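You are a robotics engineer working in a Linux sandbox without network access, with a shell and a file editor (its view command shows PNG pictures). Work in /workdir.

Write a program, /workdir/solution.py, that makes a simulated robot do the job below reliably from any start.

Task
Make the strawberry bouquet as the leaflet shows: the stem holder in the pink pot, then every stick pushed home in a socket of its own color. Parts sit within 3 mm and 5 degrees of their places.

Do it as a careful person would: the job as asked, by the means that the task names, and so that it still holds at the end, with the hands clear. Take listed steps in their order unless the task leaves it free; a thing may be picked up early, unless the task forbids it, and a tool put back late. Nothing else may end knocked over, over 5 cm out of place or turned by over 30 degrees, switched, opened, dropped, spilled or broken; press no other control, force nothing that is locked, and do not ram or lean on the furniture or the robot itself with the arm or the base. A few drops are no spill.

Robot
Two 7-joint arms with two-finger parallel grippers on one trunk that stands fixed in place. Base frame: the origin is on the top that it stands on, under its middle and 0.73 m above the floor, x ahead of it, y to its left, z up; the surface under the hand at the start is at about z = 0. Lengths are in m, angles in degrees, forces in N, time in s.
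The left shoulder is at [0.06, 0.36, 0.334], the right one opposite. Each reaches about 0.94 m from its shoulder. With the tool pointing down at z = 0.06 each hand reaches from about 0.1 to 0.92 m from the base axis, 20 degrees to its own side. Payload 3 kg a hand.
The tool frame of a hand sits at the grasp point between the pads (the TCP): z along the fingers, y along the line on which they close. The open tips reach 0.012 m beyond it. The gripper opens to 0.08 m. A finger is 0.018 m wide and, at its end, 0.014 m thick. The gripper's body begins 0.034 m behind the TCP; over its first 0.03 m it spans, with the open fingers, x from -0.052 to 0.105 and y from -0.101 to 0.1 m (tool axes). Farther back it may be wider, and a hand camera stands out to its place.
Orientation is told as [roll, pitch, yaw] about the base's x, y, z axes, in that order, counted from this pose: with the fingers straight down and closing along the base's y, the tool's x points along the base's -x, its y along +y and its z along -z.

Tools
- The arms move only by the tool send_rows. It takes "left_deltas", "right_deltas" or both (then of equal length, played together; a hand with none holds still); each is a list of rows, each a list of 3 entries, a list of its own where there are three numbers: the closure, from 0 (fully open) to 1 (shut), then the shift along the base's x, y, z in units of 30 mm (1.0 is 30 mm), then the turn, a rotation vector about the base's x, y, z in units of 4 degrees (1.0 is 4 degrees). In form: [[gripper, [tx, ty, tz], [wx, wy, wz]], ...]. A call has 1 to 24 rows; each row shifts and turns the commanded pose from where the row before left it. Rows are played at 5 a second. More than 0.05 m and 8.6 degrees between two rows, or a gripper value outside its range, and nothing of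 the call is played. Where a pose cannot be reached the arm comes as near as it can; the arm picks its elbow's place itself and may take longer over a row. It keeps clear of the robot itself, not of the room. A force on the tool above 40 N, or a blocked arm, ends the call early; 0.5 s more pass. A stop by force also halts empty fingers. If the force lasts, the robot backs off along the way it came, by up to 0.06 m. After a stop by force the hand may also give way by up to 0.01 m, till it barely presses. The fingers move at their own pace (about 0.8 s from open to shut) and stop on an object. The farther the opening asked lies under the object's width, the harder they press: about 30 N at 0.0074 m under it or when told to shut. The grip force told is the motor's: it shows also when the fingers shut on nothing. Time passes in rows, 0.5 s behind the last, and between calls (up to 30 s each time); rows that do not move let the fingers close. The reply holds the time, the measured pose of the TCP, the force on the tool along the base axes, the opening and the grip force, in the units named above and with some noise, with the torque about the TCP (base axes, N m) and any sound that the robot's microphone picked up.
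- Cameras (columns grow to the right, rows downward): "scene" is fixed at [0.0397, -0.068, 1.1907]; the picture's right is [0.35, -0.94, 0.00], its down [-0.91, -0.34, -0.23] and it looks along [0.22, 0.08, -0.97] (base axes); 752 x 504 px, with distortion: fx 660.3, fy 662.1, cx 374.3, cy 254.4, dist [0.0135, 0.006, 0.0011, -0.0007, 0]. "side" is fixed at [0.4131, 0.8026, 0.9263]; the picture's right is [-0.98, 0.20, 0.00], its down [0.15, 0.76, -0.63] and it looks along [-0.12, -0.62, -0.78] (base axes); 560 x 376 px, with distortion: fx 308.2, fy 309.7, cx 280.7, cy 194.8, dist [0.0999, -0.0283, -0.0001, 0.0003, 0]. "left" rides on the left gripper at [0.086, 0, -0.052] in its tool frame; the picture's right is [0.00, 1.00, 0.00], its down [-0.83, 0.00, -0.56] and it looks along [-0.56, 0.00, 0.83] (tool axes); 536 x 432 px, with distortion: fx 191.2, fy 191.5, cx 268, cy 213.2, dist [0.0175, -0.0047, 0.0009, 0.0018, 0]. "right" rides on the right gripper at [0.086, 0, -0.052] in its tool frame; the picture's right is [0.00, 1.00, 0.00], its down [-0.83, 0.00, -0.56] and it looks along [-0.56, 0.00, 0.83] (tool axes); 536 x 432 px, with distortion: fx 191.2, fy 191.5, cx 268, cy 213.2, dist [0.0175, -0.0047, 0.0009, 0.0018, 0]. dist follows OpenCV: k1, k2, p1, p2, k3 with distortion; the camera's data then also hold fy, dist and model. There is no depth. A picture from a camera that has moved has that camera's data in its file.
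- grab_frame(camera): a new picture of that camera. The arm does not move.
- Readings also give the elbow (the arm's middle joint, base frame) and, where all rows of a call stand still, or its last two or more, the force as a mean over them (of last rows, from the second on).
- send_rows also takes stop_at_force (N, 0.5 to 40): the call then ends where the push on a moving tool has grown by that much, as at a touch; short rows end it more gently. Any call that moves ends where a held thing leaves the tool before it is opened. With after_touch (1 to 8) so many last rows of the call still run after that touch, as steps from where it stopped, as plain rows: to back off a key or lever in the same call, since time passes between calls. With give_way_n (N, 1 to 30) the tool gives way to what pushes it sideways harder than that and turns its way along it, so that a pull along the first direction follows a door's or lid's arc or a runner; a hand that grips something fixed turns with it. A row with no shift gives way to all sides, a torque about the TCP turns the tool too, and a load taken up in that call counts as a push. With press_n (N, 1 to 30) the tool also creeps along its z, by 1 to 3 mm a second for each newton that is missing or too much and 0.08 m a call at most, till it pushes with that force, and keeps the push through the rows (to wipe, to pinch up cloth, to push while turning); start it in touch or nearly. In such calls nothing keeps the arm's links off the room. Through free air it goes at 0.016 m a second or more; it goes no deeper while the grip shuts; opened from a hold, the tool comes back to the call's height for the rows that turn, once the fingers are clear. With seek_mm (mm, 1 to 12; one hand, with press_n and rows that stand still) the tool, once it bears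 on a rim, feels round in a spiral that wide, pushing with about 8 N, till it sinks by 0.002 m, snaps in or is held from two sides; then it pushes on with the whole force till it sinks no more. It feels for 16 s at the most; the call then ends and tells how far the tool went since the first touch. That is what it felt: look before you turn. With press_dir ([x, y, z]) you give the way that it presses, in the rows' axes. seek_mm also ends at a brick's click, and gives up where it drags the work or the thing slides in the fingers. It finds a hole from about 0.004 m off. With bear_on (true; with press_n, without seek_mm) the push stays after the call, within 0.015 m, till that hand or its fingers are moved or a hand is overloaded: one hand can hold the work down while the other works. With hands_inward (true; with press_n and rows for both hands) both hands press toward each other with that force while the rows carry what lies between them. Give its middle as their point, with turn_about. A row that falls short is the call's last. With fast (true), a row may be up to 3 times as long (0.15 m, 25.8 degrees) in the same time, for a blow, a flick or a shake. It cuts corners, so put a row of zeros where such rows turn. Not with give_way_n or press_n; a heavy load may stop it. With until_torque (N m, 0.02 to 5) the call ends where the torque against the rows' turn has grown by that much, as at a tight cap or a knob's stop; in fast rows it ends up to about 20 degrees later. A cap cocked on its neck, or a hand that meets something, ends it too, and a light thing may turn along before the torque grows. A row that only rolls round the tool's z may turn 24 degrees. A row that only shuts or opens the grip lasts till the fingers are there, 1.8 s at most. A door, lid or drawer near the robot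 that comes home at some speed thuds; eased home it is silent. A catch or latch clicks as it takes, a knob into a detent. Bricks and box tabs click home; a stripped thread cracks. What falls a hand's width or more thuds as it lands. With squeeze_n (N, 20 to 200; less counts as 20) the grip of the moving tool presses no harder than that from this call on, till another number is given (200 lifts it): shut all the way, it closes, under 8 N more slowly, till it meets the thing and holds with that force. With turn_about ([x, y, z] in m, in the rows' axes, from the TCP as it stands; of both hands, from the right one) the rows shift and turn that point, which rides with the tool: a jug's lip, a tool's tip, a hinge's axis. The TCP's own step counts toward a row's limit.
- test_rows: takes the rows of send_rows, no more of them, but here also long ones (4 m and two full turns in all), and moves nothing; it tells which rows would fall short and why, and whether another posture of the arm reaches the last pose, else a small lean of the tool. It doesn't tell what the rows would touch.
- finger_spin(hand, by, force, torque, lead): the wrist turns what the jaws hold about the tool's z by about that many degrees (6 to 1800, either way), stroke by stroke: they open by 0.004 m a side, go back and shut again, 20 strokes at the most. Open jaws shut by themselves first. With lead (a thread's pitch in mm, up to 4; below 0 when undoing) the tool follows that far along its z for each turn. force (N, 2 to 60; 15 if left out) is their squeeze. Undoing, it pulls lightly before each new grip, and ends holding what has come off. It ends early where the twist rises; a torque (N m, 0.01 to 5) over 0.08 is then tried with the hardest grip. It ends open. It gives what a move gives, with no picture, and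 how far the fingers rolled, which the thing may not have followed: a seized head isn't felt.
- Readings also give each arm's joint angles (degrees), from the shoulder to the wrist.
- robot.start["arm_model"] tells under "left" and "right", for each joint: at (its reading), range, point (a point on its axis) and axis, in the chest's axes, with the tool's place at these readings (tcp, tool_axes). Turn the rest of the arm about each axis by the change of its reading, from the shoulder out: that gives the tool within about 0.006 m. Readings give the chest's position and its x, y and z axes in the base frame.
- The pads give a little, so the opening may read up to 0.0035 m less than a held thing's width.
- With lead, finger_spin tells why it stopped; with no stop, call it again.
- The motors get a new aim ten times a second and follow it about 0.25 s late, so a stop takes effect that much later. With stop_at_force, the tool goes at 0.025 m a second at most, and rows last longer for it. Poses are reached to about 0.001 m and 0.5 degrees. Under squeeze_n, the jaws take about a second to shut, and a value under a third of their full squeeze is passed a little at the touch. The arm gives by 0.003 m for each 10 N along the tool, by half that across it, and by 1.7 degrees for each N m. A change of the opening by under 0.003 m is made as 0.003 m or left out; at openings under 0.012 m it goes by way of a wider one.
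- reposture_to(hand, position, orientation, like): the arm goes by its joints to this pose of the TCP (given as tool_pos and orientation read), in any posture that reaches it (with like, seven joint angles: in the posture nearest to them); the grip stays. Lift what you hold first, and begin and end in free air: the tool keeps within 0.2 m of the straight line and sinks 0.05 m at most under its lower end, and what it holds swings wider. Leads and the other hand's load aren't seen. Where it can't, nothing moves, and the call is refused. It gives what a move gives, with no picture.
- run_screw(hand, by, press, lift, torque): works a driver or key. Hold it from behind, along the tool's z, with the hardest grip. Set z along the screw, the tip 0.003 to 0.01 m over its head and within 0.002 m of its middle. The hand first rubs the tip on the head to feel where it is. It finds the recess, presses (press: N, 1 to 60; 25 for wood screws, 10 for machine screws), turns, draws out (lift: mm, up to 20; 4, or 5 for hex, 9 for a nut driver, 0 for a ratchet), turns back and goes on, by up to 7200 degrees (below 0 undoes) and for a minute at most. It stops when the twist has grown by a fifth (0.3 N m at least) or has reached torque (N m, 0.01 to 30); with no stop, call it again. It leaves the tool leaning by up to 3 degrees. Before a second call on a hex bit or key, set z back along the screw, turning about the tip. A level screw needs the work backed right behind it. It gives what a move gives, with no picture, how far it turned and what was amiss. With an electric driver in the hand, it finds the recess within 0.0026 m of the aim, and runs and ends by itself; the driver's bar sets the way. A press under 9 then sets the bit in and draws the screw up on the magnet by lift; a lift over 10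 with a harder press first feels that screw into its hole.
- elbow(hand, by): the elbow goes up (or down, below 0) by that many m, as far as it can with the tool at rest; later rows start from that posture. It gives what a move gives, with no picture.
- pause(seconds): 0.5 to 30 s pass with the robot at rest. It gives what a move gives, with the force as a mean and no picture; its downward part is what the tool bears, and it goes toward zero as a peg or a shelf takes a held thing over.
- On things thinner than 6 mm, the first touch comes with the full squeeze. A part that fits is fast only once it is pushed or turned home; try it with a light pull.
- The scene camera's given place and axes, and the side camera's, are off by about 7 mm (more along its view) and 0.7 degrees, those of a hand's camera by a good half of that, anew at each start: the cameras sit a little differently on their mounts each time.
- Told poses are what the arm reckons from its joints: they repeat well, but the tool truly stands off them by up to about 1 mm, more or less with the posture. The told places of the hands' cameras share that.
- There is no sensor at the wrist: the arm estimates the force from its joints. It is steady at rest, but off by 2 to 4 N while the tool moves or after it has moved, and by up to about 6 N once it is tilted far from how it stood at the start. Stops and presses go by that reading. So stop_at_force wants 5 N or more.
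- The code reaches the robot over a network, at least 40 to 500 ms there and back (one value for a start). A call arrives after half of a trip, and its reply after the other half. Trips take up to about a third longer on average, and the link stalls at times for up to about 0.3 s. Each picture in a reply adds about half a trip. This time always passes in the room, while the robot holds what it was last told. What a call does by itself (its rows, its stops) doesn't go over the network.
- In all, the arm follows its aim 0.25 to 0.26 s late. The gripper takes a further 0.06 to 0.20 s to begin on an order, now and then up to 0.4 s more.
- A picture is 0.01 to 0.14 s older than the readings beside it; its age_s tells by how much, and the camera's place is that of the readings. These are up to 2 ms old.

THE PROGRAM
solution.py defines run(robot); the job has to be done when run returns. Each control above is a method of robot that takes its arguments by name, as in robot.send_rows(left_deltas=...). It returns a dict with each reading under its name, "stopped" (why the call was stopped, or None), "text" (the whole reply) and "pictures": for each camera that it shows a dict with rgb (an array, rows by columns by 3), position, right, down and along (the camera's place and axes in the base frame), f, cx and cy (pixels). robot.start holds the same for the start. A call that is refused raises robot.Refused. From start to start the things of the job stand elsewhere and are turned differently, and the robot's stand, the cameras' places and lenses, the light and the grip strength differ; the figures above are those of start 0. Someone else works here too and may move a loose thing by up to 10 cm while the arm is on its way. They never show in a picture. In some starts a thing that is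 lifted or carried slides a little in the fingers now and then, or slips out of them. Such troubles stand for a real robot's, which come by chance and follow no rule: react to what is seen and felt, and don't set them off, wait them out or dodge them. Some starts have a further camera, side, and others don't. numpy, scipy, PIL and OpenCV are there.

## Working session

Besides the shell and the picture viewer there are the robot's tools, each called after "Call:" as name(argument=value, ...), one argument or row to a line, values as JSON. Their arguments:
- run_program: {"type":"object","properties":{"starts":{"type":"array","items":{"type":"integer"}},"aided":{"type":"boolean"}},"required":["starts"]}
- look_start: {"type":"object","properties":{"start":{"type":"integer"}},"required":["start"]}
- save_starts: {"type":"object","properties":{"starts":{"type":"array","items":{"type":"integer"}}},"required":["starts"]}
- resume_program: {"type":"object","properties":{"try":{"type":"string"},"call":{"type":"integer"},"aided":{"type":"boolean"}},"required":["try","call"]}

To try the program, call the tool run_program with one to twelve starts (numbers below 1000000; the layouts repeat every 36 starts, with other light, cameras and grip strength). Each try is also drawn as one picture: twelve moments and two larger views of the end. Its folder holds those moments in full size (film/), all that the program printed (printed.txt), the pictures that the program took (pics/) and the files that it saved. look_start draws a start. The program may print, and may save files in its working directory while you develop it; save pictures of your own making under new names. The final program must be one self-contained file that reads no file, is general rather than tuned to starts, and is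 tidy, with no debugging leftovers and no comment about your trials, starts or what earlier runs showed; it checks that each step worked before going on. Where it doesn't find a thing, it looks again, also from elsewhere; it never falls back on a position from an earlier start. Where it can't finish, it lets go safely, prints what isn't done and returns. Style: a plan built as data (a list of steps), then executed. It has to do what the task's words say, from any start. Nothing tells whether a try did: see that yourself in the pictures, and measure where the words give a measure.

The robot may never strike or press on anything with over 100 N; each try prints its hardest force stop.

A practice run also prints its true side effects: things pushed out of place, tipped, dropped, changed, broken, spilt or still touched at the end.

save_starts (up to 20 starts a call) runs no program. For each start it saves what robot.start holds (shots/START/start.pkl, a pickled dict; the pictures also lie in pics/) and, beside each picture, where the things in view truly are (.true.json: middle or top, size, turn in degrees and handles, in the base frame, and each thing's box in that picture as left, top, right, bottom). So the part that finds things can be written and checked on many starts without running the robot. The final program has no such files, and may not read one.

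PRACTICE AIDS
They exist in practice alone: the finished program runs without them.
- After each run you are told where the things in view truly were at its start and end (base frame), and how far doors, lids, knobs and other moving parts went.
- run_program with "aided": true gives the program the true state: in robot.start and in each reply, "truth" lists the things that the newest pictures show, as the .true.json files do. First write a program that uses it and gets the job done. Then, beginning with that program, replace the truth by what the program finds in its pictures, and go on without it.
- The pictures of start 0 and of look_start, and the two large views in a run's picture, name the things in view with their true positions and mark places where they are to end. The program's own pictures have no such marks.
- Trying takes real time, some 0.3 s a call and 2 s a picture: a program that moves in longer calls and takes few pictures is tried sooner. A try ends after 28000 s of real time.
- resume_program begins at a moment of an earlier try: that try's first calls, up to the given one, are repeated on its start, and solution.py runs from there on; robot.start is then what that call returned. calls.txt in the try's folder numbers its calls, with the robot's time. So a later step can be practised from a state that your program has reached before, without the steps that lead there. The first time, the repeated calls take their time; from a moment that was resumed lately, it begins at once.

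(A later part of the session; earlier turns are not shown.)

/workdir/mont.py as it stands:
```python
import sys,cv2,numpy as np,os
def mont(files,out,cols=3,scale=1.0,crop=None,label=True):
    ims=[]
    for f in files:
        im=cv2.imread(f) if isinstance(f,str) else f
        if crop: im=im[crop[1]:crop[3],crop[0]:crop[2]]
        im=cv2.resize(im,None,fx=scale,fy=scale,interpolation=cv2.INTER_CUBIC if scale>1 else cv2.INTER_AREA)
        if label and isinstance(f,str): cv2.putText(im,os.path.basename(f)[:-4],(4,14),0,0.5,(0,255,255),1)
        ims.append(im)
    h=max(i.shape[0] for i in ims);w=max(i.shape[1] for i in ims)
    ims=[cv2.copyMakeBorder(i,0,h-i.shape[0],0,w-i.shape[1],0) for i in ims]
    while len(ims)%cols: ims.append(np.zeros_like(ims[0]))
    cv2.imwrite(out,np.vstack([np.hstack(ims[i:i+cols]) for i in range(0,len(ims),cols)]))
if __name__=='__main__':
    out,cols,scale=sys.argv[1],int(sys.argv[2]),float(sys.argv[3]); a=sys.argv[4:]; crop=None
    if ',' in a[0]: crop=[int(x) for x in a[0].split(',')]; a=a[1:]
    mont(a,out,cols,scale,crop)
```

```bash
cd /workdir && wc -l src/*.py && cat src/e_find.py
```

```text
   161 src/a_geom.py
   176 src/b_arm.py
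   186 src/c_things.py
   336 src/d_view.py
   290 src/e_find.py
   242 src/f_motion.py
   259 src/g_work.py
   560 src/h_plan.py
   467 src/i_job.py
  2677 total
# ---------------------------------------------------------------------------- finding the things

CELL = 4 * MM
TABLE_WIDTH = 1.24
FLOOR_PLAN = np.stack(np.meshgrid(np.arange(0, 0.9, CELL), np.arange(-0.9, 1, CELL), [0], indexing="ij"), -1)[:, :, 0]


def layer(views, height, colours, masks=None, plan=FLOOR_PLAN):
    """A map of how much the views agree on each of the colours at this height."""
    shades = [SHADE[colour] for colour in colours]
    return fuse(views, plan + EZ * height, lambda view, pixels: view.colours(pixels, shades), masks).astype(np.float32)


def contrast(image, inside, outside):
    """The image's mean over one stencil less its mean over another, at every place."""
    return cv2.filter2D(image, -1, (inside / inside.sum() - outside / outside.sum()).astype(np.float32),
                        borderType=cv2.BORDER_CONSTANT)


def match(image, stencils, reach, yaws, allowed):
    """Where, and how turned, stencils(x, y) give the most contrast: (contrast, frame)."""
    cells = np.arange(-int(reach / CELL), int(reach / CELL) + 1) * CELL
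    x, y = np.meshgrid(cells, cells, indexing="ij")
    best = (-1, None)
    for yaw in yaws:
        scores = contrast(image, *stencils(x * np.cos(yaw) + y * np.sin(yaw), y * np.cos(yaw) - x * np.sin(yaw))) * allowed
        cell = np.unravel_index(np.argmax(scores), scores.shape)
        if scores[cell] > best[0]:
            best = (scores[cell], pose(FLOOR_PLAN[cell], spin(2, yaw)))
    return best


def band(x, y, inner, outer):
    return (np.hypot(x, y) >= inner) & (np.hypot(x, y) < outer)


def green_extent(views):
    """How far the table's green is seen to reach: (right, left, front)."""
    green, xs, ys = np.minimum(layer(views, 0, ["table"])[..., 0], 0.4), FLOOR_PLAN[:, 0, 0], FLOOR_PLAN[0, :, 1]
    ahead, aside = (ndimage.gaussian_filter1d(green.mean(axis), 2, order=1) for axis in (1, 0))
    front = xs[np.argmin(ahead * (xs > 0.55))]
    left = ys[np.argmin(aside - np.interp(ys - TABLE_WIDTH, ys, aside, 0))]
    return left - TABLE_WIDTH, left, front


class Table:
    """What is known of the table: the walls to its right and front, and the things on it."""

    def __init__(self, right, left, front):
        self.right, self.left, self.front = right, left, front
        self.pot = self.holder = self.leaflet = None
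        self.racks, self.sticks = [], []
        self.middle = np.array([front - 0.745, left - 0.583, 0])  # where the robot's base would stand in front of it
        # The next workplace, to the left, has a tray and a leaflet of its own.
        self.next_door = [make_block(pose([front - 0.505, left + 0.125, 0]), (0.29, 0.22)),
                          make_leaflet(pose([front - 0.228, left + 0.265, 0]))]

    def inside(self, points, margin=0.0):
        return ((points[..., 1] > self.right + margin) & (points[..., 1] < self.left - margin)
                & (points[..., 0] < self.front - margin))

    def fixed_gap(self, points):
        return np.min([points[..., 2], points[..., 1] - self.right, self.front - points[..., 0]], 0)

    def things(self, *ignored):
        every = [self.pot, self.holder, self.leaflet, *self.racks, *self.sticks, *self.next_door]
        return [thing for thing in every if thing and thing not in ignored]

    def obstacles(self, *ignored):
        return np.vstack([thing.balls() for thing in self.things(*ignored)])

    def unseen(self):
        """A roof over the room that things may take up wherever they stand."""
        foot = self.front - 0.275
        roof = grid(span(0.22, foot - 0.05, 0.02), span(self.right + 0.1, self.left, 0.02), [0.155])
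        slope = grid(span(foot, self.front - 0.09, 0.015), span(self.right + 0.2, self.left - 0.2, 0.02), [0])
        bouquet = [stick.position + rings([(0.04, 0.01), (0.08, 0.01)], 16) for stick in self.sticks if stick.socket is not None]
        return balls(np.vstack([roof, slope + np.outer(slope[:, 0] - foot, 1.5 * EZ)] + bouquet), 0.01)

    @property
    def seated(self):
        return (self.holder is not None and norm((self.holder.position - self.pot.position)[:2]) < 8 * MM
                and abs(self.holder.position[2] - HOLDER_SEAT) < 3 * MM)

    def free_sockets(self, kind):
        taken = [stick.socket for stick in self.sticks]
        return [socket for socket, (wanted, _) in enumerate(SOCKETS) if wanted is kind and socket not in taken]

    def planted(self, kind):
        return kind.count - len(self.free_sockets(kind))

    def waiting(self, kind=None):
        return [stick for stick in self.sticks if stick.socket is None and kind in (None, stick.kind)]

    def bouquet(self, kinds):
        """The sticks of these kinds as they will stand."""
        return [Stick(kind, self.home(socket, SOCKET_PLAY), socket=socket)
                for socket, (kind, _) in enumerate(SOCKETS) if kind in kinds]

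    def remove(self, thing):
        if thing is self.holder:
            self.holder = None
        else:
            self.sticks.remove(thing)

    def home(self, socket, sag=0.0):
        return home_in(self.holder, socket, sag)


def masks_without(views, things):
    """For each picture, the parts that show none of these things."""
    masks = [view.open.copy() for view in views]
    for (view, mask), thing in itertools.product(zip(views, masks), things):
        for solid in thing.solids:
            if solid.colour != "leaf":  # sticks may lie on the holder's plate
                view.paint(mask, place(thing.frame, solid.points), 1)
    return masks


def find_furniture(table, views):
    """The leaflet, the pot and the racks."""
    def foot(x, y):
        beyond = np.abs(y) - LEAFLET_WIDTH / 2
        return ((x > -0.008) & (x < 0) & (beyond < 0)) | ((np.abs(x) < 0.02) & (beyond > 0) & (beyond < 0.04)), \
            (x > 0) & (x < 0.03) & (beyond < 0)
    score, frame = match(layer(views, 0, ["table"])[..., 0], foot, 0.26, np.arange(-40, 41, 2) * DEG,
                         table.inside(FLOOR_PLAN, 0.08) & (FLOOR_PLAN[..., 0] > 0.3))
    if score < 0.3:
        raise Setback("the leaflet is not in sight")
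    table.leaflet = make_leaflet(frame)

    on_table, (radius, height) = table.inside(FLOOR_PLAN), POT_RIM
    pink = layer(views, height, ["pink"], masks_without(views, [table.leaflet]))[..., 0]  # the leaflet shows pots too
    score, frame = match(pink, lambda x, y: (
        band(x, y, radius - 10 * MM, radius), band(x, y, radius + 4 * MM, radius + 14 * MM)), 0.09, [0], on_table)
    if score < 0.12:
        raise Setback("the pot is not in sight")
    table.pot = make_pot(frame)

    wood = layer(views, RACK_HEIGHT, ["wood"])[..., 0]
    for holes in RACK_HOLES:
        def block(x, y):
            beyond = np.maximum(np.abs(x) - holes[0] * RACK_PITCH / 2, np.abs(y) - holes[1] * RACK_PITCH / 2)
            return beyond < 0, (beyond > 0) & (beyond < 0.02)
        score, frame = match(wood, block, 0.17, np.arange(-90, 90, 3) * DEG, on_table)
        if score < 0.25:
            raise Setback("a rack is not in sight")
        table.racks.append(make_block(frame, np.array(holes) * RACK_PITCH))


def find_holder(table, views, bare):
    """The holder: on the table, in the pot or, while it is bare, wherever else it has come to rest."""
    spots = np.vstack([place(mouth, np.outer([-4 * MM, -14 * MM], EZ)) for _, mouth in SOCKETS])
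    shades = np.repeat([SHADE[kind.socket_colour] for kind, _ in SOCKETS], 2)
    nearby = grid(span(-6, 6, 3) * MM, span(-6, 6, 3) * MM, [0], np.arange(-45, 45, 2) * DEG)

    def votes(frames):
        return fuse(views, place(frames, spots), View.colours)[..., np.arange(len(spots)), shades].mean(-1)

    def best_near(middle):
        frames = pose(middle + nearby[:, :3], spin(2, nearby[:, 3]))
        return frames[np.argmax(votes(frames))]

    def plate_at(height):
        _, frame = match(layer(views, height + 5 * MM, ["leaf"])[..., 0], lambda x, y: (
            band(x, y, 0, HOLDER_RADIUS), band(x, y, HOLDER_RADIUS, 0.07)), 0.075, [0], table.inside(FLOOR_PLAN))
        return best_near(frame[:3, 3] + EZ * height)

    def tilted(frame):
        for spread in (1, 1, 1, 0.7, 0.5, 0.3, 0.2):
            frames = np.array([frame] + [twisted(frame, twist) for twist in RANDOM.normal(0, spread, (800, 6)) * leeway(8, 8)])
            frame = frames[np.argmax(votes(frames))]
        return frame

    table.holder = make_holder(max(plate_at(0), best_near(table.pot.position + EZ * HOLDER_SEAT), key=votes))
    if bare and votes(table.holder.frame) < 0.55:
        table.holder = make_holder(max((tilted(plate_at(height)) for height in span(0.015, POT_RIM[1], 0.021)), key=votes))
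        table.holder.leeway = leeway(4, 4)
    if votes(table.holder.frame) < (0.35 if bare else 0.07):  # planted sticks hide much of it
        raise Setback("the stem holder is not in sight")


class StickSearch:
    """Finds the sticks one by one, the surest first; what is explained no longer counts as evidence."""

    def __init__(self, table, views, in_hand):
        self.table, self.views, self.in_hand = table, views, in_hand
        self.masks = masks_without(views, table.things(table.pot, *table.racks))
        self.explain(table.pot.position + rings([POT_RIM, (0.05, 0)]))

    def explain(self, points):
        for view, mask in zip(self.views, self.masks):
            view.paint(mask, points, 1)

    def missing(self, kind):
        return kind.count - sum(thing.kind is kind for thing in self.table.sticks + self.in_hand)

    def head_votes(self, sticks):
        """How much of each stick's head shows in its colour."""
        spots = np.array([place(stick.frame, stick.core) for stick in sticks])
        votes = fuse(self.views, spots, View.colours, self.masks)
        return votes[np.arange(len(sticks)), :, [SHADE[stick.kind.colour] for stick in sticks]].mean(1)

    def shaft_votes(self, kind, head, axes):
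        """How much a shaft shows behind the head, for each direction."""
        spots = head - axes[:, None] * span(28 * MM, kind.length - 4 * MM, 8 * MM)[:, None]
        votes = fuse(nearest_views(self.views, head), spots, View.lines)
        return np.sort(votes, 1)[:, :int(0.85 * votes.shape[1])].mean(1)

    def settle(self, stick):
        """The guess, turned and fitted to the pictures."""
        if stick.kind.flat:
            turned = [Stick(stick.kind, stick.frame @ pose(axes=spin(2, roll)), stick.rack, stick.socket)
                      for roll in np.arange(0, 180, 10) * DEG]
            stick = turned[np.argmax(self.head_votes(turned))]
        fit([stick], nearest_views(self.views, stick.position), (4, 2.5, 1.5))
        return stick

    def standing_guesses(self):
        guesses = [Stick(kind, self.table.home(socket), socket=socket)
                   for socket, (kind, _) in enumerate(SOCKETS) if self.table.seated]
        for rack, holes in zip(self.table.racks, RACK_HOLES):
            feet = grid(*[(np.arange(count) - (count - 1) / 2) * RACK_PITCH for count in holes], [RACK_FLOOR])
            guesses += [Stick(kind, rack.frame @ pose(foot + EZ * kind.length), rack)
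                        for foot in feet for kind in KINDS]
        return [self.settle(stick) for stick, vote in zip(guesses, self.head_votes(guesses)) if vote > 0.12]

    def loose_guesses(self, right, left):
        table, count = self.table, 6000
        plan = FLOOR_PLAN[FLOOR_PLAN[:, 0, 0] < table.front][:, (FLOOR_PLAN[0, :, 1] > right) & (FLOOR_PLAN[0, :, 1] < left)]
        heights = np.arange(6, 120, 8) * MM
        axes = heading(np.arange(count) * np.pi * (3 - 5 ** 0.5), np.arcsin(np.linspace(-0.65, 1, count)))
        x, y = np.meshgrid(*[np.arange(-8, 9) * CELL] * 2)
        kinds = [kind for kind in KINDS if self.missing(kind)]
        maps = [layer(self.views, height, [kind.colour for kind in kinds], self.masks, plan) for height in heights if kinds]
        for index, kind in enumerate(kinds):
            scores = np.array([contrast(one[..., index], band(x, y, 0, 14 * MM), band(x, y, 0.022, 0.032))
                               + cv2.blur(one[..., index], (5, 5)) for one in maps]) / 2
            peaks = np.argwhere((scores == ndimage.maximum_filter(scores, (5, 7, 7))) & (scores > 0.15))
            for level, row, column in sorted(peaks, key=lambda peak: -scores[tuple(peak)])[:self.missing(kind) + 4]:
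                head = plan[row, column] + EZ * heights[level]
                possible = axes[head[2] - axes[:, 2] * kind.length > -6 * MM]
                votes, tried = self.shaft_votes(kind, head, possible), np.zeros((1, 3))
                for apart in np.array([0, 12, 12, 35, 35, 60, 60]) * DEG:  # clutter gets many votes, so look far and wide
                    untried = votes * ((possible @ tried.T).max(1) < np.cos(apart))
                    if untried.max() > 0.6 * votes.max():
                        tried = np.vstack([tried, possible[np.argmax(untried)]])
                        yield self.settle(Stick(kind, pose(head, axes_from(tried[-1]))))

    def take_best(self, guesses, needed, wanted=lambda stick: True):
        """Takes over the guesses that the pictures bear out well enough."""
        sharp = {stick: 1 if stick.standing else np.sqrt(support(stick, nearest_views(self.views, stick.position)).prod())
                 for stick in guesses}
        while guesses := [stick for stick in guesses if self.missing(stick.kind) and wanted(stick)
                          and all(norm(stick.position - found.position) > 0.018 for found in self.table.sticks)]:
            scores = self.head_votes(guesses) * [sharp[stick] for stick in guesses]
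            if scores.max() < needed:
                return
            best = guesses[np.argmax(scores)]
            self.table.sticks.append(best)
            self.explain(place(best.frame, best.solids[0].points))

    def run(self, earlier):
        """It takes less to believe in as many planted sticks as the earlier table had."""
        standing = self.standing_guesses()
        self.take_best(standing, 0.45)
        self.take_best(standing, 0.15,
                       lambda stick: not stick.rack and self.table.planted(stick.kind) < earlier.planted(stick.kind))
        self.take_best(list(self.loose_guesses(self.table.right, self.table.left + 0.15)), 0.12)
        self.take_best(list(self.loose_guesses(self.table.left + 0.1, np.inf)), 0.2)


def read_table(views, in_hand, earlier):
    """A model of the table from the pictures of a survey; the cameras are trued up on the way."""
    table = Table(*green_extent(views))
    cameras = list({view.camera: None for view in views})
    find_furniture(table, views)
    things = [table.pot, table.leaflet] + table.racks
    fit(things, views, (7, 5, 3, 2), things + cameras)
    if all(thing.kind for thing in in_hand):
        find_holder(table, views, bare=not any(map(earlier.planted, KINDS)))
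        fit([table.holder], views, (3, 2, 1.5))
    StickSearch(table, views, in_hand).run(earlier)
    if sum(map(table.planted, KINDS)) < sum(map(earlier.planted, KINDS)) / 2 - 1:
        raise Setback("the bouquet cannot be made out")
    found = table.things(*table.next_door)
    fit(found, views, (2, 1.5), found + cameras + [view.wobble for view in views])
    return table
```

```bash
cd /workdir && cat runs/054_start2204/printed.txt; cat dev/t_resurvey.py; cat dev/env.py; ls runs/054_start2204 runs/054_start2204/pics | head -150
```

```text
Setback: the left hand was held up (the arm took another posture).
Another way is needed: the stick has slid in the fingers.
Setback: the stick is not seen standing in its socket.
Another way is needed: the stick cannot be made out between the hands.
Another way is needed: the stick cannot be made out between the hands.
exec(open('dev/rec.py').read())
R=rec(sys.argv[1]); S=events(R,'survey')
for i in map(int,sys.argv[2:]):
    V,H=survey_of(R,S[i]); t=time.time(); T=read_table(V,H,table_of(S[max(i-1,0)]))
    print(i,'%.0fs'%(time.time()-t),len(T.sticks),' '.join('%s%s%.2f'%(s.kind.colour[0],s.position.round(2)[:2],s.score) for s in T.sticks if not s.standing and s.kind.colour in('gold','white')),flush=True)
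import os,sys,time,pickle,glob; sys.path.insert(0,'/workdir')
from lib0 import truth
from mont import mont
for _f in sorted(glob.glob('/workdir/src/*.py')): exec(compile(open(_f).read(),_f,'exec'))
np.set_printoptions(precision=3,suppress=True,linewidth=170)
_tb=StickSearch.take_best
def _take_best(s,guesses,needed,*a):
    hv=s.head_votes; n=len(s.table.sticks); last={}
    def rec_(g): v=hv(g); last.update(zip(g,v)); return v
    s.head_votes=rec_; _tb(s,guesses,needed,*a); del s.head_votes
    for x in s.table.sticks[n:]: x.score=last[x]*(1 if x.standing else np.sqrt(support(x,nearest_views(s.views,x.position)).prod()))
    s.table.rest=getattr(s.table,'rest',[])+[(needed,max([v for x,v in last.items() if x not in s.table.sticks and x.standing and all(norm(x.position-f.position)>.018 for f in s.table.sticks)],default=0))]
StickSearch.take_best=_take_best
def survey_views(k):
    st,out=pickle.load(open(f'/workdir/data/{k}.pkl','rb'))
    cams={h:Camera() for h in('left','right','scene','side')}; V=[]
    arms={h:Arm(h,st) for h in HANDS}
    E={h:(camera_frame(st['pictures'][h])-pose(st[h+'_tool_pos'],Rotation.from_euler('xyz',st[h+'_orientation'],degrees=True).as_matrix()@TOOL_DOWN)@CAMERA_MOUNT)[:3,3] for h in HANDS}
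    for h,p,r in out:
        v=View(p,cams[h]); v.rgb=cv2.undistort(p['rgb'],v.lens,p['dist']); v.name=h
        if h in HANDS: v.told=shifted(v.told,-E[h])
        if h in HANDS:
            v.hide_gripper(v.told@invert(CAMERA_MOUNT),r[h+'_opening'])
            for a in arms.values():
                b=a.balls(np.array(r[a.name+'_joint angles'])*DEG*a.sense,.08)
                v.paint_balls(v.open,b if a.name!=h else b[:17])
            v.paint_balls(v.open,POLE)
        V.append(v)
    return st,[v for v in V if v.name in HANDS],cams,[v for v in V if v.name not in HANDS]
def draw(v,things,scale=2,reach=2,gain=1.3):
    im=cv2.resize(np.clip(v.rgb[...,::-1]*gain*(.6+.4*v.open[...,None]),0,255).astype('u1'),None,fx=scale,fy=scale,interpolation=cv2.INTER_CUBIC)
    for t in things:
        S=sight(v,t,reach);P,N,o,tr=[np.concatenate([getattr(x,a) for x in S]) for a in('points','normals','offsets','trust')]; px=v.project(place(t.frame,P))[0]
        for p,n,oo,x in zip(px,N,o,tr):
            q=np.clip((p+.5)*scale-.5,-999,9999).round().astype(int)
            cv2.circle(im,(int(q[0]),int(q[1])),1 if scale>1.5 else 0,(0,255,0) if x>.5 and abs(oo)<1 else (0,255,255) if x>.5 else (255,60,0),-1)
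    return im
def load_table(k):
    d=pickle.load(open(f'/workdir/data/T{k}.pkl','rb')); T=Table(*d['walls'])
    T.pot=make_pot(d['pot']);T.holder=make_holder(d['holder']);T.leaflet=make_leaflet(d['leaflet'])
    T.racks=[make_block(f,np.array(h)*RACK_PITCH) for f,h in zip(d['racks'],RACK_HOLES)]
    T.sticks=[Stick(KINDS[i],f,r) for i,f,r in d['sticks']]
    return T
class Full:
    def __init__(s,n=9): s.n=n
    def planted(s,kind): return s.n
def top_map(T,extra=(),s=520,label=''):
    im=np.full((int(.68*s),int(1.25*s),3),(150,180,150),'u1')
    def px(p): return int((.68-p[1])*s),int((.72-p[0])*s)
    col={'gold':(0,200,230),'white':(255,255,255),'red':(0,0,200),'pink':(200,150,255)}
    B=[(b,(60,100,150)) for t in T.racks+T.next_door[:1] for b in t.balls()]+[(b,(120,120,120)) for t in(T.leaflet,T.next_door[1]) for b in t.balls()]+[(b,(170,130,220)) for b in T.pot.balls()]+[(b,(30,120,30)) for b in T.holder.balls()]+[(b,col[t.kind.colour]) for t in T.sticks for b in t.balls()]+[(b,(90,40,40)) for b in extra]
    for b,c in sorted(B,key=lambda x:x[0][2]+x[0][3]): cv2.circle(im,px(b),max(1,int(b[3]*s)),c,-1)
    cv2.putText(im,label,(4,20),0,.7,(0,0,0),2)
    return im
from lib0 import load
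class FH:
    def __init__(s,name,st): s.name=name; s.arm=Arm(name,st); s.posture=rest_posture(s.arm); s.held=None; s.opening=.08
def fake_hands(k):
    st=load(k); return {h:FH(h,st) for h in HANDS}
runs/054_start2204:
calls.txt
film
film.png
pics
printed.txt
solution.py

runs/054_start2204/pics:
000_left.json
000_left.png
000_right.json
000_right.png
000_scene.json
000_scene.png
000_side.json
000_side.png
005_left.json
005_left.png
008_left.json
008_left.png
011_left.json
011_left.png
013_left.json
013_left.png
017_left.json
017_left.png
020_left.json
020_left.png
024_left.json
024_left.png
029_right.json
029_right.png
031_right.json
031_right.png
035_right.json
035_right.png
037_right.json
037_right.png
039_right.json
039_right.png
042_right.json
042_right.png
045_right.json
045_right.png
053_left.json
053_left.png
067_left.json
067_left.png
070_left.json
070_left.png
072_left.json
072_left.png
074_left.json
074_left.png
077_left.json
077_left.png
079_left.json
079_left.png
082_left.json
082_left.png
087_right.json
087_right.png
090_right.json
090_right.png
092_right.json
092_right.png
094_right.json
094_right.png
096_right.json
096_right.png
100_right.json
100_right.png
103_right.json
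103_right.png
111_left.json
111_left.png
118_left.json
118_left.png
124_left.json
124_left.png
133_right.json
133_right.png
136_right.json
136_right.png
151_left.json
151_left.png
155_left.json
155_left.png
157_left.json
157_left.png
160_left.json
160_left.png
162_left.json
162_left.png
164_left.json
164_left.png
168_left.json
168_left.png
172_right.json
172_right.png
175_right.json
175_right.png
178_right.json
178_right.png
181_right.json
181_right.png
183_right.json
183_right.png
186_right.json
186_right.png
189_right.json
189_right.png
197_left.json
197_left.png
202_left.json
202_left.png
212_left.json
212_left.png
214_left.json
214_left.png
216_left.json
216_left.png
222_left.json
222_left.png
226_left.json
226_left.png
231_left.json
231_left.png
233_left.json
233_left.png
235_left.json
235_left.png
237_left.json
237_left.png
239_left.json
239_left.png
241_left.json
241_left.png
247_left.json
247_left.png
250_left.json
250_left.png
254_left.json
254_left.png
256_left.json
256_left.png
259_left.json
259_left.png
261_left.json
```

```bash
cd /workdir && cat src/i_job.py
```

```text
# ---------------------------------------------------------------------------- doing things

TOUCH, GENTLE, FIRM = 7, 20, 30  # N: a touch, the grip on a head, and that on a shaft
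CLOSE_LOOK = 25 * MM  # how far from a tight grasp a second picture is taken
TRIAL_LIFT = 12 * MM  # how far a stick is raised in its rack to see that the rack stays down
HOVER = 5 * MM  # height of a stick's tip over its socket for the last picture
OVERSHOOT = 7 * MM  # how far beyond its place a thing is aimed, so that a touch ends the move
TWIST = 2.5 * DEG  # how far a heart's face may be turned from its place
PATIENCE = 9  # attempts after which a stick is put down to be picked up afresh
FEELERS = (0, 2 * MM, -2 * MM)  # where the tip is tried, toward the camera and away from it


def squared_up(thing, grasp):
    """The thing's frame in the tool's, once the pads have drawn it to their middle and laid it flat against them."""
    short, aside = grasp.settings[4:6]
    middle, turn = place(thing.frame @ grasp.tool, np.array([[0, -aside, short]]))[0], np.eye(3)
    if thing.kind and not grasp.on_head:
        turn = turn_onto(thing.axis, across(thing.axis, EY))
    elif thing.kind and thing.kind.flat and abs(thing.frame[1, 1]) > 0.7:
        turn = turn_onto(thing.frame[:3, 1], EY * thing.frame[1, 1])
    return pose(across(middle, EY), turn) @ pose(-middle) @ thing.frame


class Job(Workplace):
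    """The handling of the things; each action checks its outcome and raises Setback if it failed."""

    def __init__(self, robot):
        super().__init__(robot)
        self.shunned = []  # tool poses that did not work
        self.attempts = 0  # to plant the stick in hand
        self.pot_places = []  # where the pot stood at first, and where someone else has put it since

    @property
    def planner(self):
        return Planner(self.table, self.hands, self.shunned)

    @property
    def loaded(self):
        return next((hand for hand in self.hands.values() if hand.held), None)

    def go_to_start(self, way, posture=None):
        try:
            self.travel(way.hand, way.posture if posture is None else posture)
        except Setback:
            self.shunned.append(way.tool)
            raise

    @contextmanager
    def taking(self, way, posture=None):
        """Goes to the start of the way.  After a setback the hand comes back there, and the way is shunned."""
        self.go_to_start(way, posture)
        start = way.hand.tool
        try:
            yield
        except Setback as setback:
            if not isinstance(setback, Slide):
                self.shunned.append(way.tool)
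            way.hand.move(start, step=0.01, stop_at_force=20)
            raise

    def ease(self, hand, goal, force=TOUCH):
        """A straight move that ends at a touch.  Returns how far from the goal it ended."""
        stopped = hand.move(goal, step=5 * MM, stop_at_force=force)
        if stopped and "force" not in stopped:
            raise held_up(hand, stopped)
        return norm(hand.tool[:3, 3] - goal[:3, 3]) if stopped else 0.0

    def back_off(self, hand):
        """Out along the way in, and on for as long again where there is room."""
        shift = -hand.tool[:3, 2] * BACK_OFF
        twice = self.farther(hand, hand.posture, shift, 2) is not None
        hand.move(shifted(hand.tool, shift * (1 + twice)), step=0.01, stop_at_force=20)

    def farther(self, hand, posture, shift, times=1):
        """The posture after so many straight moves, if the last leads into more open room; else None."""
        trail = hand.arm.follow(posture, shifted(hand.arm.tool(posture), shift * times))
        if trail is not None:
            gaps = self.clearance(hand).free(trail[len(trail) * (times - 1) // times:])
            if gaps.min() >= min(gaps[0] - MM, 8 * MM):
                return trail[-1]
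        return None

    def release(self, hand, play):
        hand.held = None
        hand.grip(hand.opening + 2 * MM + 2 * play)

    def go_in(self, way, seen):
        """Brings the open fingers round the thing by sight.  Returns its frame in the tool's."""
        hand, grasp, thing = way.hand, way.grasp, way.thing
        for distance in (CLOSE_LOOK, 0) if grasp.cost > 2 else (0,):
            if seen is None:
                raise Setback("a thing is not where it was seen")
            if not way.suits(seen):
                raise Setback("a thing has moved")
            short = self.ease(hand, backed(shifted(way.tool, way.shift_for(seen)), distance))
            if short > 3 * MM:
                raise Setback(f"the {hand.name} hand met something on its way in")
            if short:
                hand.move(backed(hand.tool, 0.7 * MM))
            if distance:
                seen = self.spot(thing, self.look(hand), [seen.frame]) or seen
        return invert(hand.tool) @ seen.frame

    def shut(self, way, squeeze):
        """Shuts the fingers, and tells if they stop at the thing's width."""
        hand, grasp, on_head = way.hand, way.grasp, way.thing.kind and way.grasp.on_head
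        hand.grip(0, GENTLE if on_head else squeeze)
        hand.measured = 0
        return max(grasp.width - 6 * MM, EMPTY) < hand.opening < grasp.width + (8 if on_head else 3) * MM

    @contextmanager
    def reaching(self, way):
        """Brings the hand to a thing on the table, and gives the thing's frame in the tool's."""
        hand = way.hand
        self.park(self.other(hand))
        if self.clearance(hand).hand(hand.tool[None], hand.opening, shut_to=0)[0][0] < 3 * MM:
            self.park(hand)
        hand.grip(min(hand.opening, way.grasp.opening))
        with self.taking(way):
            hand.grip(way.grasp.opening)
            yield self.go_in(way, self.spot(way.thing, self.look(hand)))

    def drag(self, way):
        """Slides a lying stick along under the fingertips."""
        hand, press = way.hand, dict(press_n=5, press_dir=[0, 0, -1])
        with self.reaching(way):
            hand.send([(np.zeros(3), np.zeros(3))] * 5, **press)
            if hand.move(shifted(hand.tool, way.exit[0]), step=4 * MM, stop_at_force=15, **press):
                self.shunned.append(way.tool)
        hand.move(backed(hand.tool), step=0.01, stop_at_force=20)
        self.survey()

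    def rack_height(self, hand, rack, point):
        """The height at which the hand's camera shows this point of the rack."""
        seen = self.spot(rack, self.look(hand), play=([3, 3, 10], [6, 6, 2]), needed=-1)
        return place(seen.frame @ invert(rack.frame), point[None])[0, 2]

    def loosen(self, hand, rack):
        """Raises a stick a little in its hole.  Returns the tool pose from which it slid, or None.

        A stick that leans binds and takes the rack along, so it is stood upright first, or else tilted a little.
        """
        tip, lean, tool = hand.load.tip, across(hand.load.axis, EZ), hand.tool
        lean = unit(lean) * min(norm(lean), RACK_PLAY)
        for tilt in (0, RACK_PLAY, -RACK_PLAY):
            start = pose(tip, turn_onto(EZ + lean, EZ + tilt * tool[:3, 1])) @ pose(-tip) @ tool
            self.ease(hand, start, 15)
            height = self.rack_height(hand, rack, tip)
            self.ease(hand, shifted(start, EZ * TRIAL_LIFT), 15)
            if self.rack_height(hand, rack, tip) < height + 2.5 * MM:
                return start
            self.ease(hand, start, 15)
        return None

    def lift(self, way):
        """Takes the thing that was just gripped out of its place.  Tells if it came free."""
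        hand, rack = way.hand, way.thing.rack
        start = self.loosen(hand, rack) if rack else hand.tool
        if start is None or any(self.ease(hand, shifted(start, shift), 15) > 0.02 for shift in way.exit):
            return False
        return not rack or self.spot(rack, self.look(hand)) is not None

    def pick(self, way):
        hand, thing = way.hand, way.thing
        with self.reaching(way) as frame:
            if not self.shut(way, FIRM):
                hand.grip(way.grasp.opening)
                raise Setback(f"the {hand.name} hand did not get hold")
            hand.take(thing, squared_up(thing.at(frame), way.grasp))
            self.table.remove(thing)
            self.attempts = 0
            start = hand.tool
            if not self.lift(way):
                self.knocks += 1
                self.ease(hand, start, 15)
                self.release(hand, 4 * MM)
                raise Setback("a thing is caught in its place")

    def hand_over(self, giver, going_on):
        ways = self.planner.hand_over(giver, going_on)
        if ways is None:
            raise Detour("the hands find no way to meet")
        (give, take), taker = ways, self.other(giver)
        self.park(taker)
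        self.go_to_start(give)
        take.thing = giver.load
        taker.grip(take.grasp.opening)
        if not (self.find_load(giver) or self.find_load(giver)):
            raise Detour("the stick cannot be made out between the hands")
        if not take.suits(giver.load):
            raise Slide("the stick has turned in the fingers")
        held = giver.held
        with self.taking(take):
            seen = self.spot(giver.load, self.look(taker, without=giver), jostled(giver.load.frame))
            if seen is None or not take.suits(seen):
                raise Slide("the stick is not where it was between the hands")
            frame = self.go_in(take, seen)
            giver.grip(0, GENTLE)  # a stick breaks between two firm grips
            giver.held = None  # the taker may draw the stick out of the giver's fingers
            if not self.shut(take, GENTLE) and (giver.opening > EMPTY or taker.opening < EMPTY):
                giver.held = held
                taker.grip(take.grasp.opening)
                raise Setback(f"the {taker.name} hand did not get hold")
        taker.take(held, squared_up(held.at(frame), take.grasp))
        self.release(giver, RELEASE)
        if not take.grasp.on_head:
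            taker.grip(0, FIRM)
        giver.move(backed(giver.tool), stop_at_force=20)
        self.park(giver)

    def take_aim(self, way, far):
        """Looks from over the socket.  Returns the holder as seen from here, and the tool pose that puts the stick home."""
        hand = way.hand
        view = self.look(hand)
        if self.has_slid(hand, view, by_tip=far):
            raise Slide("the stick has slid in the fingers")
        holder = self.spot_in_pot(view)
        home, tool = home_in(holder, way.socket), way.tool if far else hand.tool
        tilt = np.cross((tool @ hand.held.frame)[:3, 2], home[:3, 2]) * far
        axes = Rotation.from_rotvec(tilt).as_matrix() @ (tool @ hand.held.frame)[:3, :3]
        length = EZ * hand.held.kind.length
        return holder, pose(place(home, -length[None])[0], axes) @ pose(length) @ invert(hand.held.frame)

    def insert(self, way):
        """Pushes the held stick home and lets go."""
        hand, table = way.hand, self.table
        out = table.home(way.socket)[:3, 2]
        self.park(self.other(hand))
        with self.taking(way, self.farther(hand, way.posture, out * 0.03)):
            holder, target = self.take_aim(way, far=True)
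            for feeler in FEELERS:
                if self.ease(hand, shifted(target, out * (SOCKET_DEPTH + HOVER))) > 3 * MM:
                    raise Setback("the stick met something on its way to the socket")
                holder, target = self.take_aim(way, far=False)
                aim = shifted(target, feeler * unit(across(target[:3, 0], out)))
                self.ease(hand, shifted(aim, out * (SOCKET_DEPTH + HOVER - 2 * MM)))
                short = self.ease(hand, shifted(aim, -out * OVERSHOOT))
                if 0 < short < OVERSHOOT + SOCKET_DEPTH / 2:
                    break
                hand.move(shifted(aim, out * (SOCKET_DEPTH + HOVER + 3 * MM)), step=0.01)
                if not short:
                    raise Detour("the stick finds no bottom")
            else:
                raise Detour("the stick does not find its socket")
        home = home_in(holder, way.socket)
        stick = Stick(hand.held.kind, pose(home[:3, 3], axes_from(out, hand.load.frame[:3, 0])), socket=way.socket)
        hold = hand.held.frame
        table.sticks.append(stick)
        self.leave_standing(hand, stick)
        for _ in range(2 * stick.kind.flat):
            twist = (offset(home, stick.frame)[1] @ out + np.pi / 2) % np.pi - np.pi / 2
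            if abs(twist) < TWIST:
                break
            if self.ease(hand, stick.frame @ pose(axes=spin(2, -twist)) @ invert(hold)) < 3 * MM:
                hand.grip(0, GENTLE)  # the pads turn the heart's face outward again
            self.leave_standing(hand, stick)
        stick.frame = table.holder.frame @ invert(holder.frame) @ stick.frame

    def leave_standing(self, hand, stick):
        """Lets go of a stick in its socket, backs off and looks at it."""
        hand.held = None
        hand.grip(stick.kind.thickness + 9 * MM)
        self.back_off(hand)
        if not self.stands(stick, self.look(hand)):
            stick.socket = None
            raise Setback("the stick is not seen standing in its socket")

    def set_down(self, hand, target):
        """Lowers the held thing till it touches, lets go and backs off."""
        self.ease(hand, shifted(target, EZ * 0.02))
        self.ease(hand, shifted(target, -EZ * 5 * MM))
        frame, kind = hand.load.frame, hand.held.kind
        if hand.tool[2, 3] - target[2, 3] > 5 * MM and not kind:  # a stick that hangs low lies down by itself
            raise Detour("something is in the way of setting down")
        self.release(hand, 6 * MM)
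        self.back_off(hand)
        if kind:
            self.table.sticks.append(Stick(kind, frame))
        else:
            self.table.holder = make_holder(frame)

    def unload(self):
        """Puts what is held on a free spot, by way of the other hand where it must."""
        for slope in np.array([12, 12, 12, 70]) * DEG:
            way = self.planner.lay_down(self.loaded, slope)
            if way:
                break
            if self.loaded.held.kind:
                with suppress(Detour):
                    self.hand_over(self.loaded, for_laying_down)
        else:
            raise Setback("there is no place to put a thing down")
        self.park(self.other(way.hand))
        with self.taking(way):
            self.set_down(way.hand, way.tool)
        self.survey()

    def deliver(self, hand):
        """Gets the held stick into a socket, changing hands where it must."""
        outlook = Outlook(self.planner, hand.held.kind)
        for _ in range(4):
            if hand.on_head and angle_between(-hand.held.axis, spin(1, 15 * DEG) @ EZ) < 53 * DEG and hand.measured < 5:
                self.park(self.other(hand))
                way = self.planner.plant(hand, outlook.urgency) if self.measure_hold(hand) else None
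                if cost_of(way) < min(outlook.handing_on(hand, True) + 3, IMPOSSIBLE):
                    return self.insert(way)
            self.hand_over(hand, outlook.going_on)
            hand = self.other(hand)
        raise Detour("the stick cannot be brought to a socket")

    def clear_away(self, way):
        """Moves a stick out of the way."""
        if way.drags:
            self.drag(way)
        else:
            self.pick(way)
            self.unload()

    def fetch(self, wanted, going_on):
        """Picks up the one of wanted() that is most pressing, first clearing away what lies in the way."""
        for _ in range(8):
            if not wanted():
                raise Setback("the next thing is not in sight")
            planners = (Planner(self.table, self.hands, self.shunned, nudge) for nudge in NUDGES)
            way = next(filter(None, (planner.toward(wanted(), going_on) for planner in planners)), None)
            if way is None:
                break
            if way.thing in wanted() and not way.drags:
                self.pick(way)
                return way.hand
            self.clear_away(way)
        raise Setback("the next thing is out of reach")

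    # The steps of the plan.

    def draw_pot(self):
        """Where the arms have no room to work round the pot, takes it by its wall and draws it a little aside."""
        if all(norm(self.table.pot.position - spot) > POT_PLAY + 6 * MM for spot in self.pot_places):
            self.pot_places.append(self.table.pot.position)
        way = None if self.loaded else self.planner.draw_pot(self.pot_places)
        if way is None:
            return
        hand = way.hand
        with self.reaching(way):
            try:
                if not self.shut(way, FIRM):
                    raise Setback(f"the {hand.name} hand did not get hold of the pot")
                for shift in (EZ * 3 * MM, way.exit[0], -EZ * 3 * MM):
                    self.ease(hand, shifted(hand.tool, shift), 20)
            finally:
                hand.grip(way.grasp.opening)
        hand.move(backed(hand.tool), step=0.01, stop_at_force=20)
        self.survey()

    def seat_holder(self):
        if self.loaded and self.loaded.held.kind:
            self.unload()
        hand = self.loaded or self.fetch(lambda: [self.table.holder], anyhow)
        way, table = self.planner.seat(hand), self.table
        if way is None:
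            self.unload()
            raise Detour("the pot is out of this hand's reach")
        axes = (way.tool @ hand.held.frame)[:3, :3]
        self.park(self.other(hand))
        with self.taking(way):
            view = self.look(hand)
            held, own_view = self.refit_hold(hand, view, (7, 4, 2.5, 1.5))
            if evidence(held, own_view) > SEEN:
                hand.held.frame = held.frame
            pot = self.spot(table.pot, view)
            if pot is None or norm(pot.position - table.pot.position) > 0.01:
                raise Setback("the pot has moved")
            seat = pose(pot.position + EZ * HOLDER_SEAT, axes)
            self.set_down(hand, seat @ invert(hand.held.frame))
        seen = self.spot(table.holder, self.look(hand), [seat])
        if seen is None or norm(seen.position - seat[:3, 3]) > 6 * MM:
            raise Setback("the holder is not seen to sit in the pot")
        table.holder.frame = pose(table.pot.position + EZ * HOLDER_SEAT, axes_from(EZ, seen.frame[:3, 0]))

    def make_room(self, kind):
        """Moves away the sticks that the bouquet would fence in once it has this kind."""
        for _ in range(5):
            way = None if self.loaded else self.planner.fenced_in(kind)
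            if way is None:
                return
            self.clear_away(way)

    def plant_stick(self, kind):
        self.attempts += 1
        if self.loaded and (self.loaded.held.kind is not kind or self.attempts > PATIENCE):
            self.unload()
        if not self.loaded:
            outlook = Outlook(self.planner, kind)
            if not outlook.possible:
                raise Setback(f"no socket for a {kind.name} can be reached")
            self.fetch(lambda: self.table.waiting(kind), outlook.going_on)
        self.deliver(self.loaded)

    def let_go(self):
        """Puts down whatever is still held, and takes both hands out of the way."""
        for _ in range(3):
            with suppress(Exception):
                if self.loaded:
                    self.unload()
                for hand in self.hands.values():
                    self.park(hand)


# ---------------------------------------------------------------------------- the plan

@dataclass(frozen=True)
class Step:
    """One line of the plan; it is due until the bouquet has this many sticks of the kind."""
    action: str
    kind: Kind = None
    count: int = 0
    tries: int = 25

    def due(self, table):
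        if self.kind is None:
            return not table.seated
        return table.seated and table.planted(self.kind) < self.count

    def carry_out(self, job):
        getattr(job, self.action)(*[self.kind] * (self.kind is not None))


PLAN = [Step("draw_pot", tries=4), Step("seat_holder")] + [
    step for kind in KINDS
    for step in [Step("make_room", kind, 1, tries=5)] + [Step("plant_stick", kind, count + 1) for count in range(kind.count)]]
SURVEYS = 45
KNOCKS = 4  # after so many the table is not as it was understood, and the work is given up


def work_through(job, tries):
    """Carries out the steps that are due.  Tells whether there was any."""
    busy = False
    for step in PLAN:
        while step.due(job.table) and tries[step] < step.tries:
            tries[step] += 1
            busy = True
            try:
                step.carry_out(job)
                break
            except Detour as detour:
                print(f"Another way is needed: {detour}.")
    return busy


def run(robot):
    job, tries, checked = Job(robot), dict.fromkeys(PLAN, 0), False
    for _ in range(SURVEYS):
        try:
            job.survey()
            checked = not work_through(job, tries)
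        except Exception as setback:  # whatever it was, a new survey starts from what is there
            print(f"Setback: {setback}.")
        if checked or job.knocks >= KNOCKS:
            break
    job.let_go()
    if not checked:
        print("Not done: the last look over the bouquet.")
    if not job.table.seated:
        print("Not done: the stem holder is not in the pot.")
    for kind in KINDS:
        if job.table.free_sockets(kind):
            print(f"Not done: {len(job.table.free_sockets(kind))} of the sockets for a {kind.name} are empty.")
```

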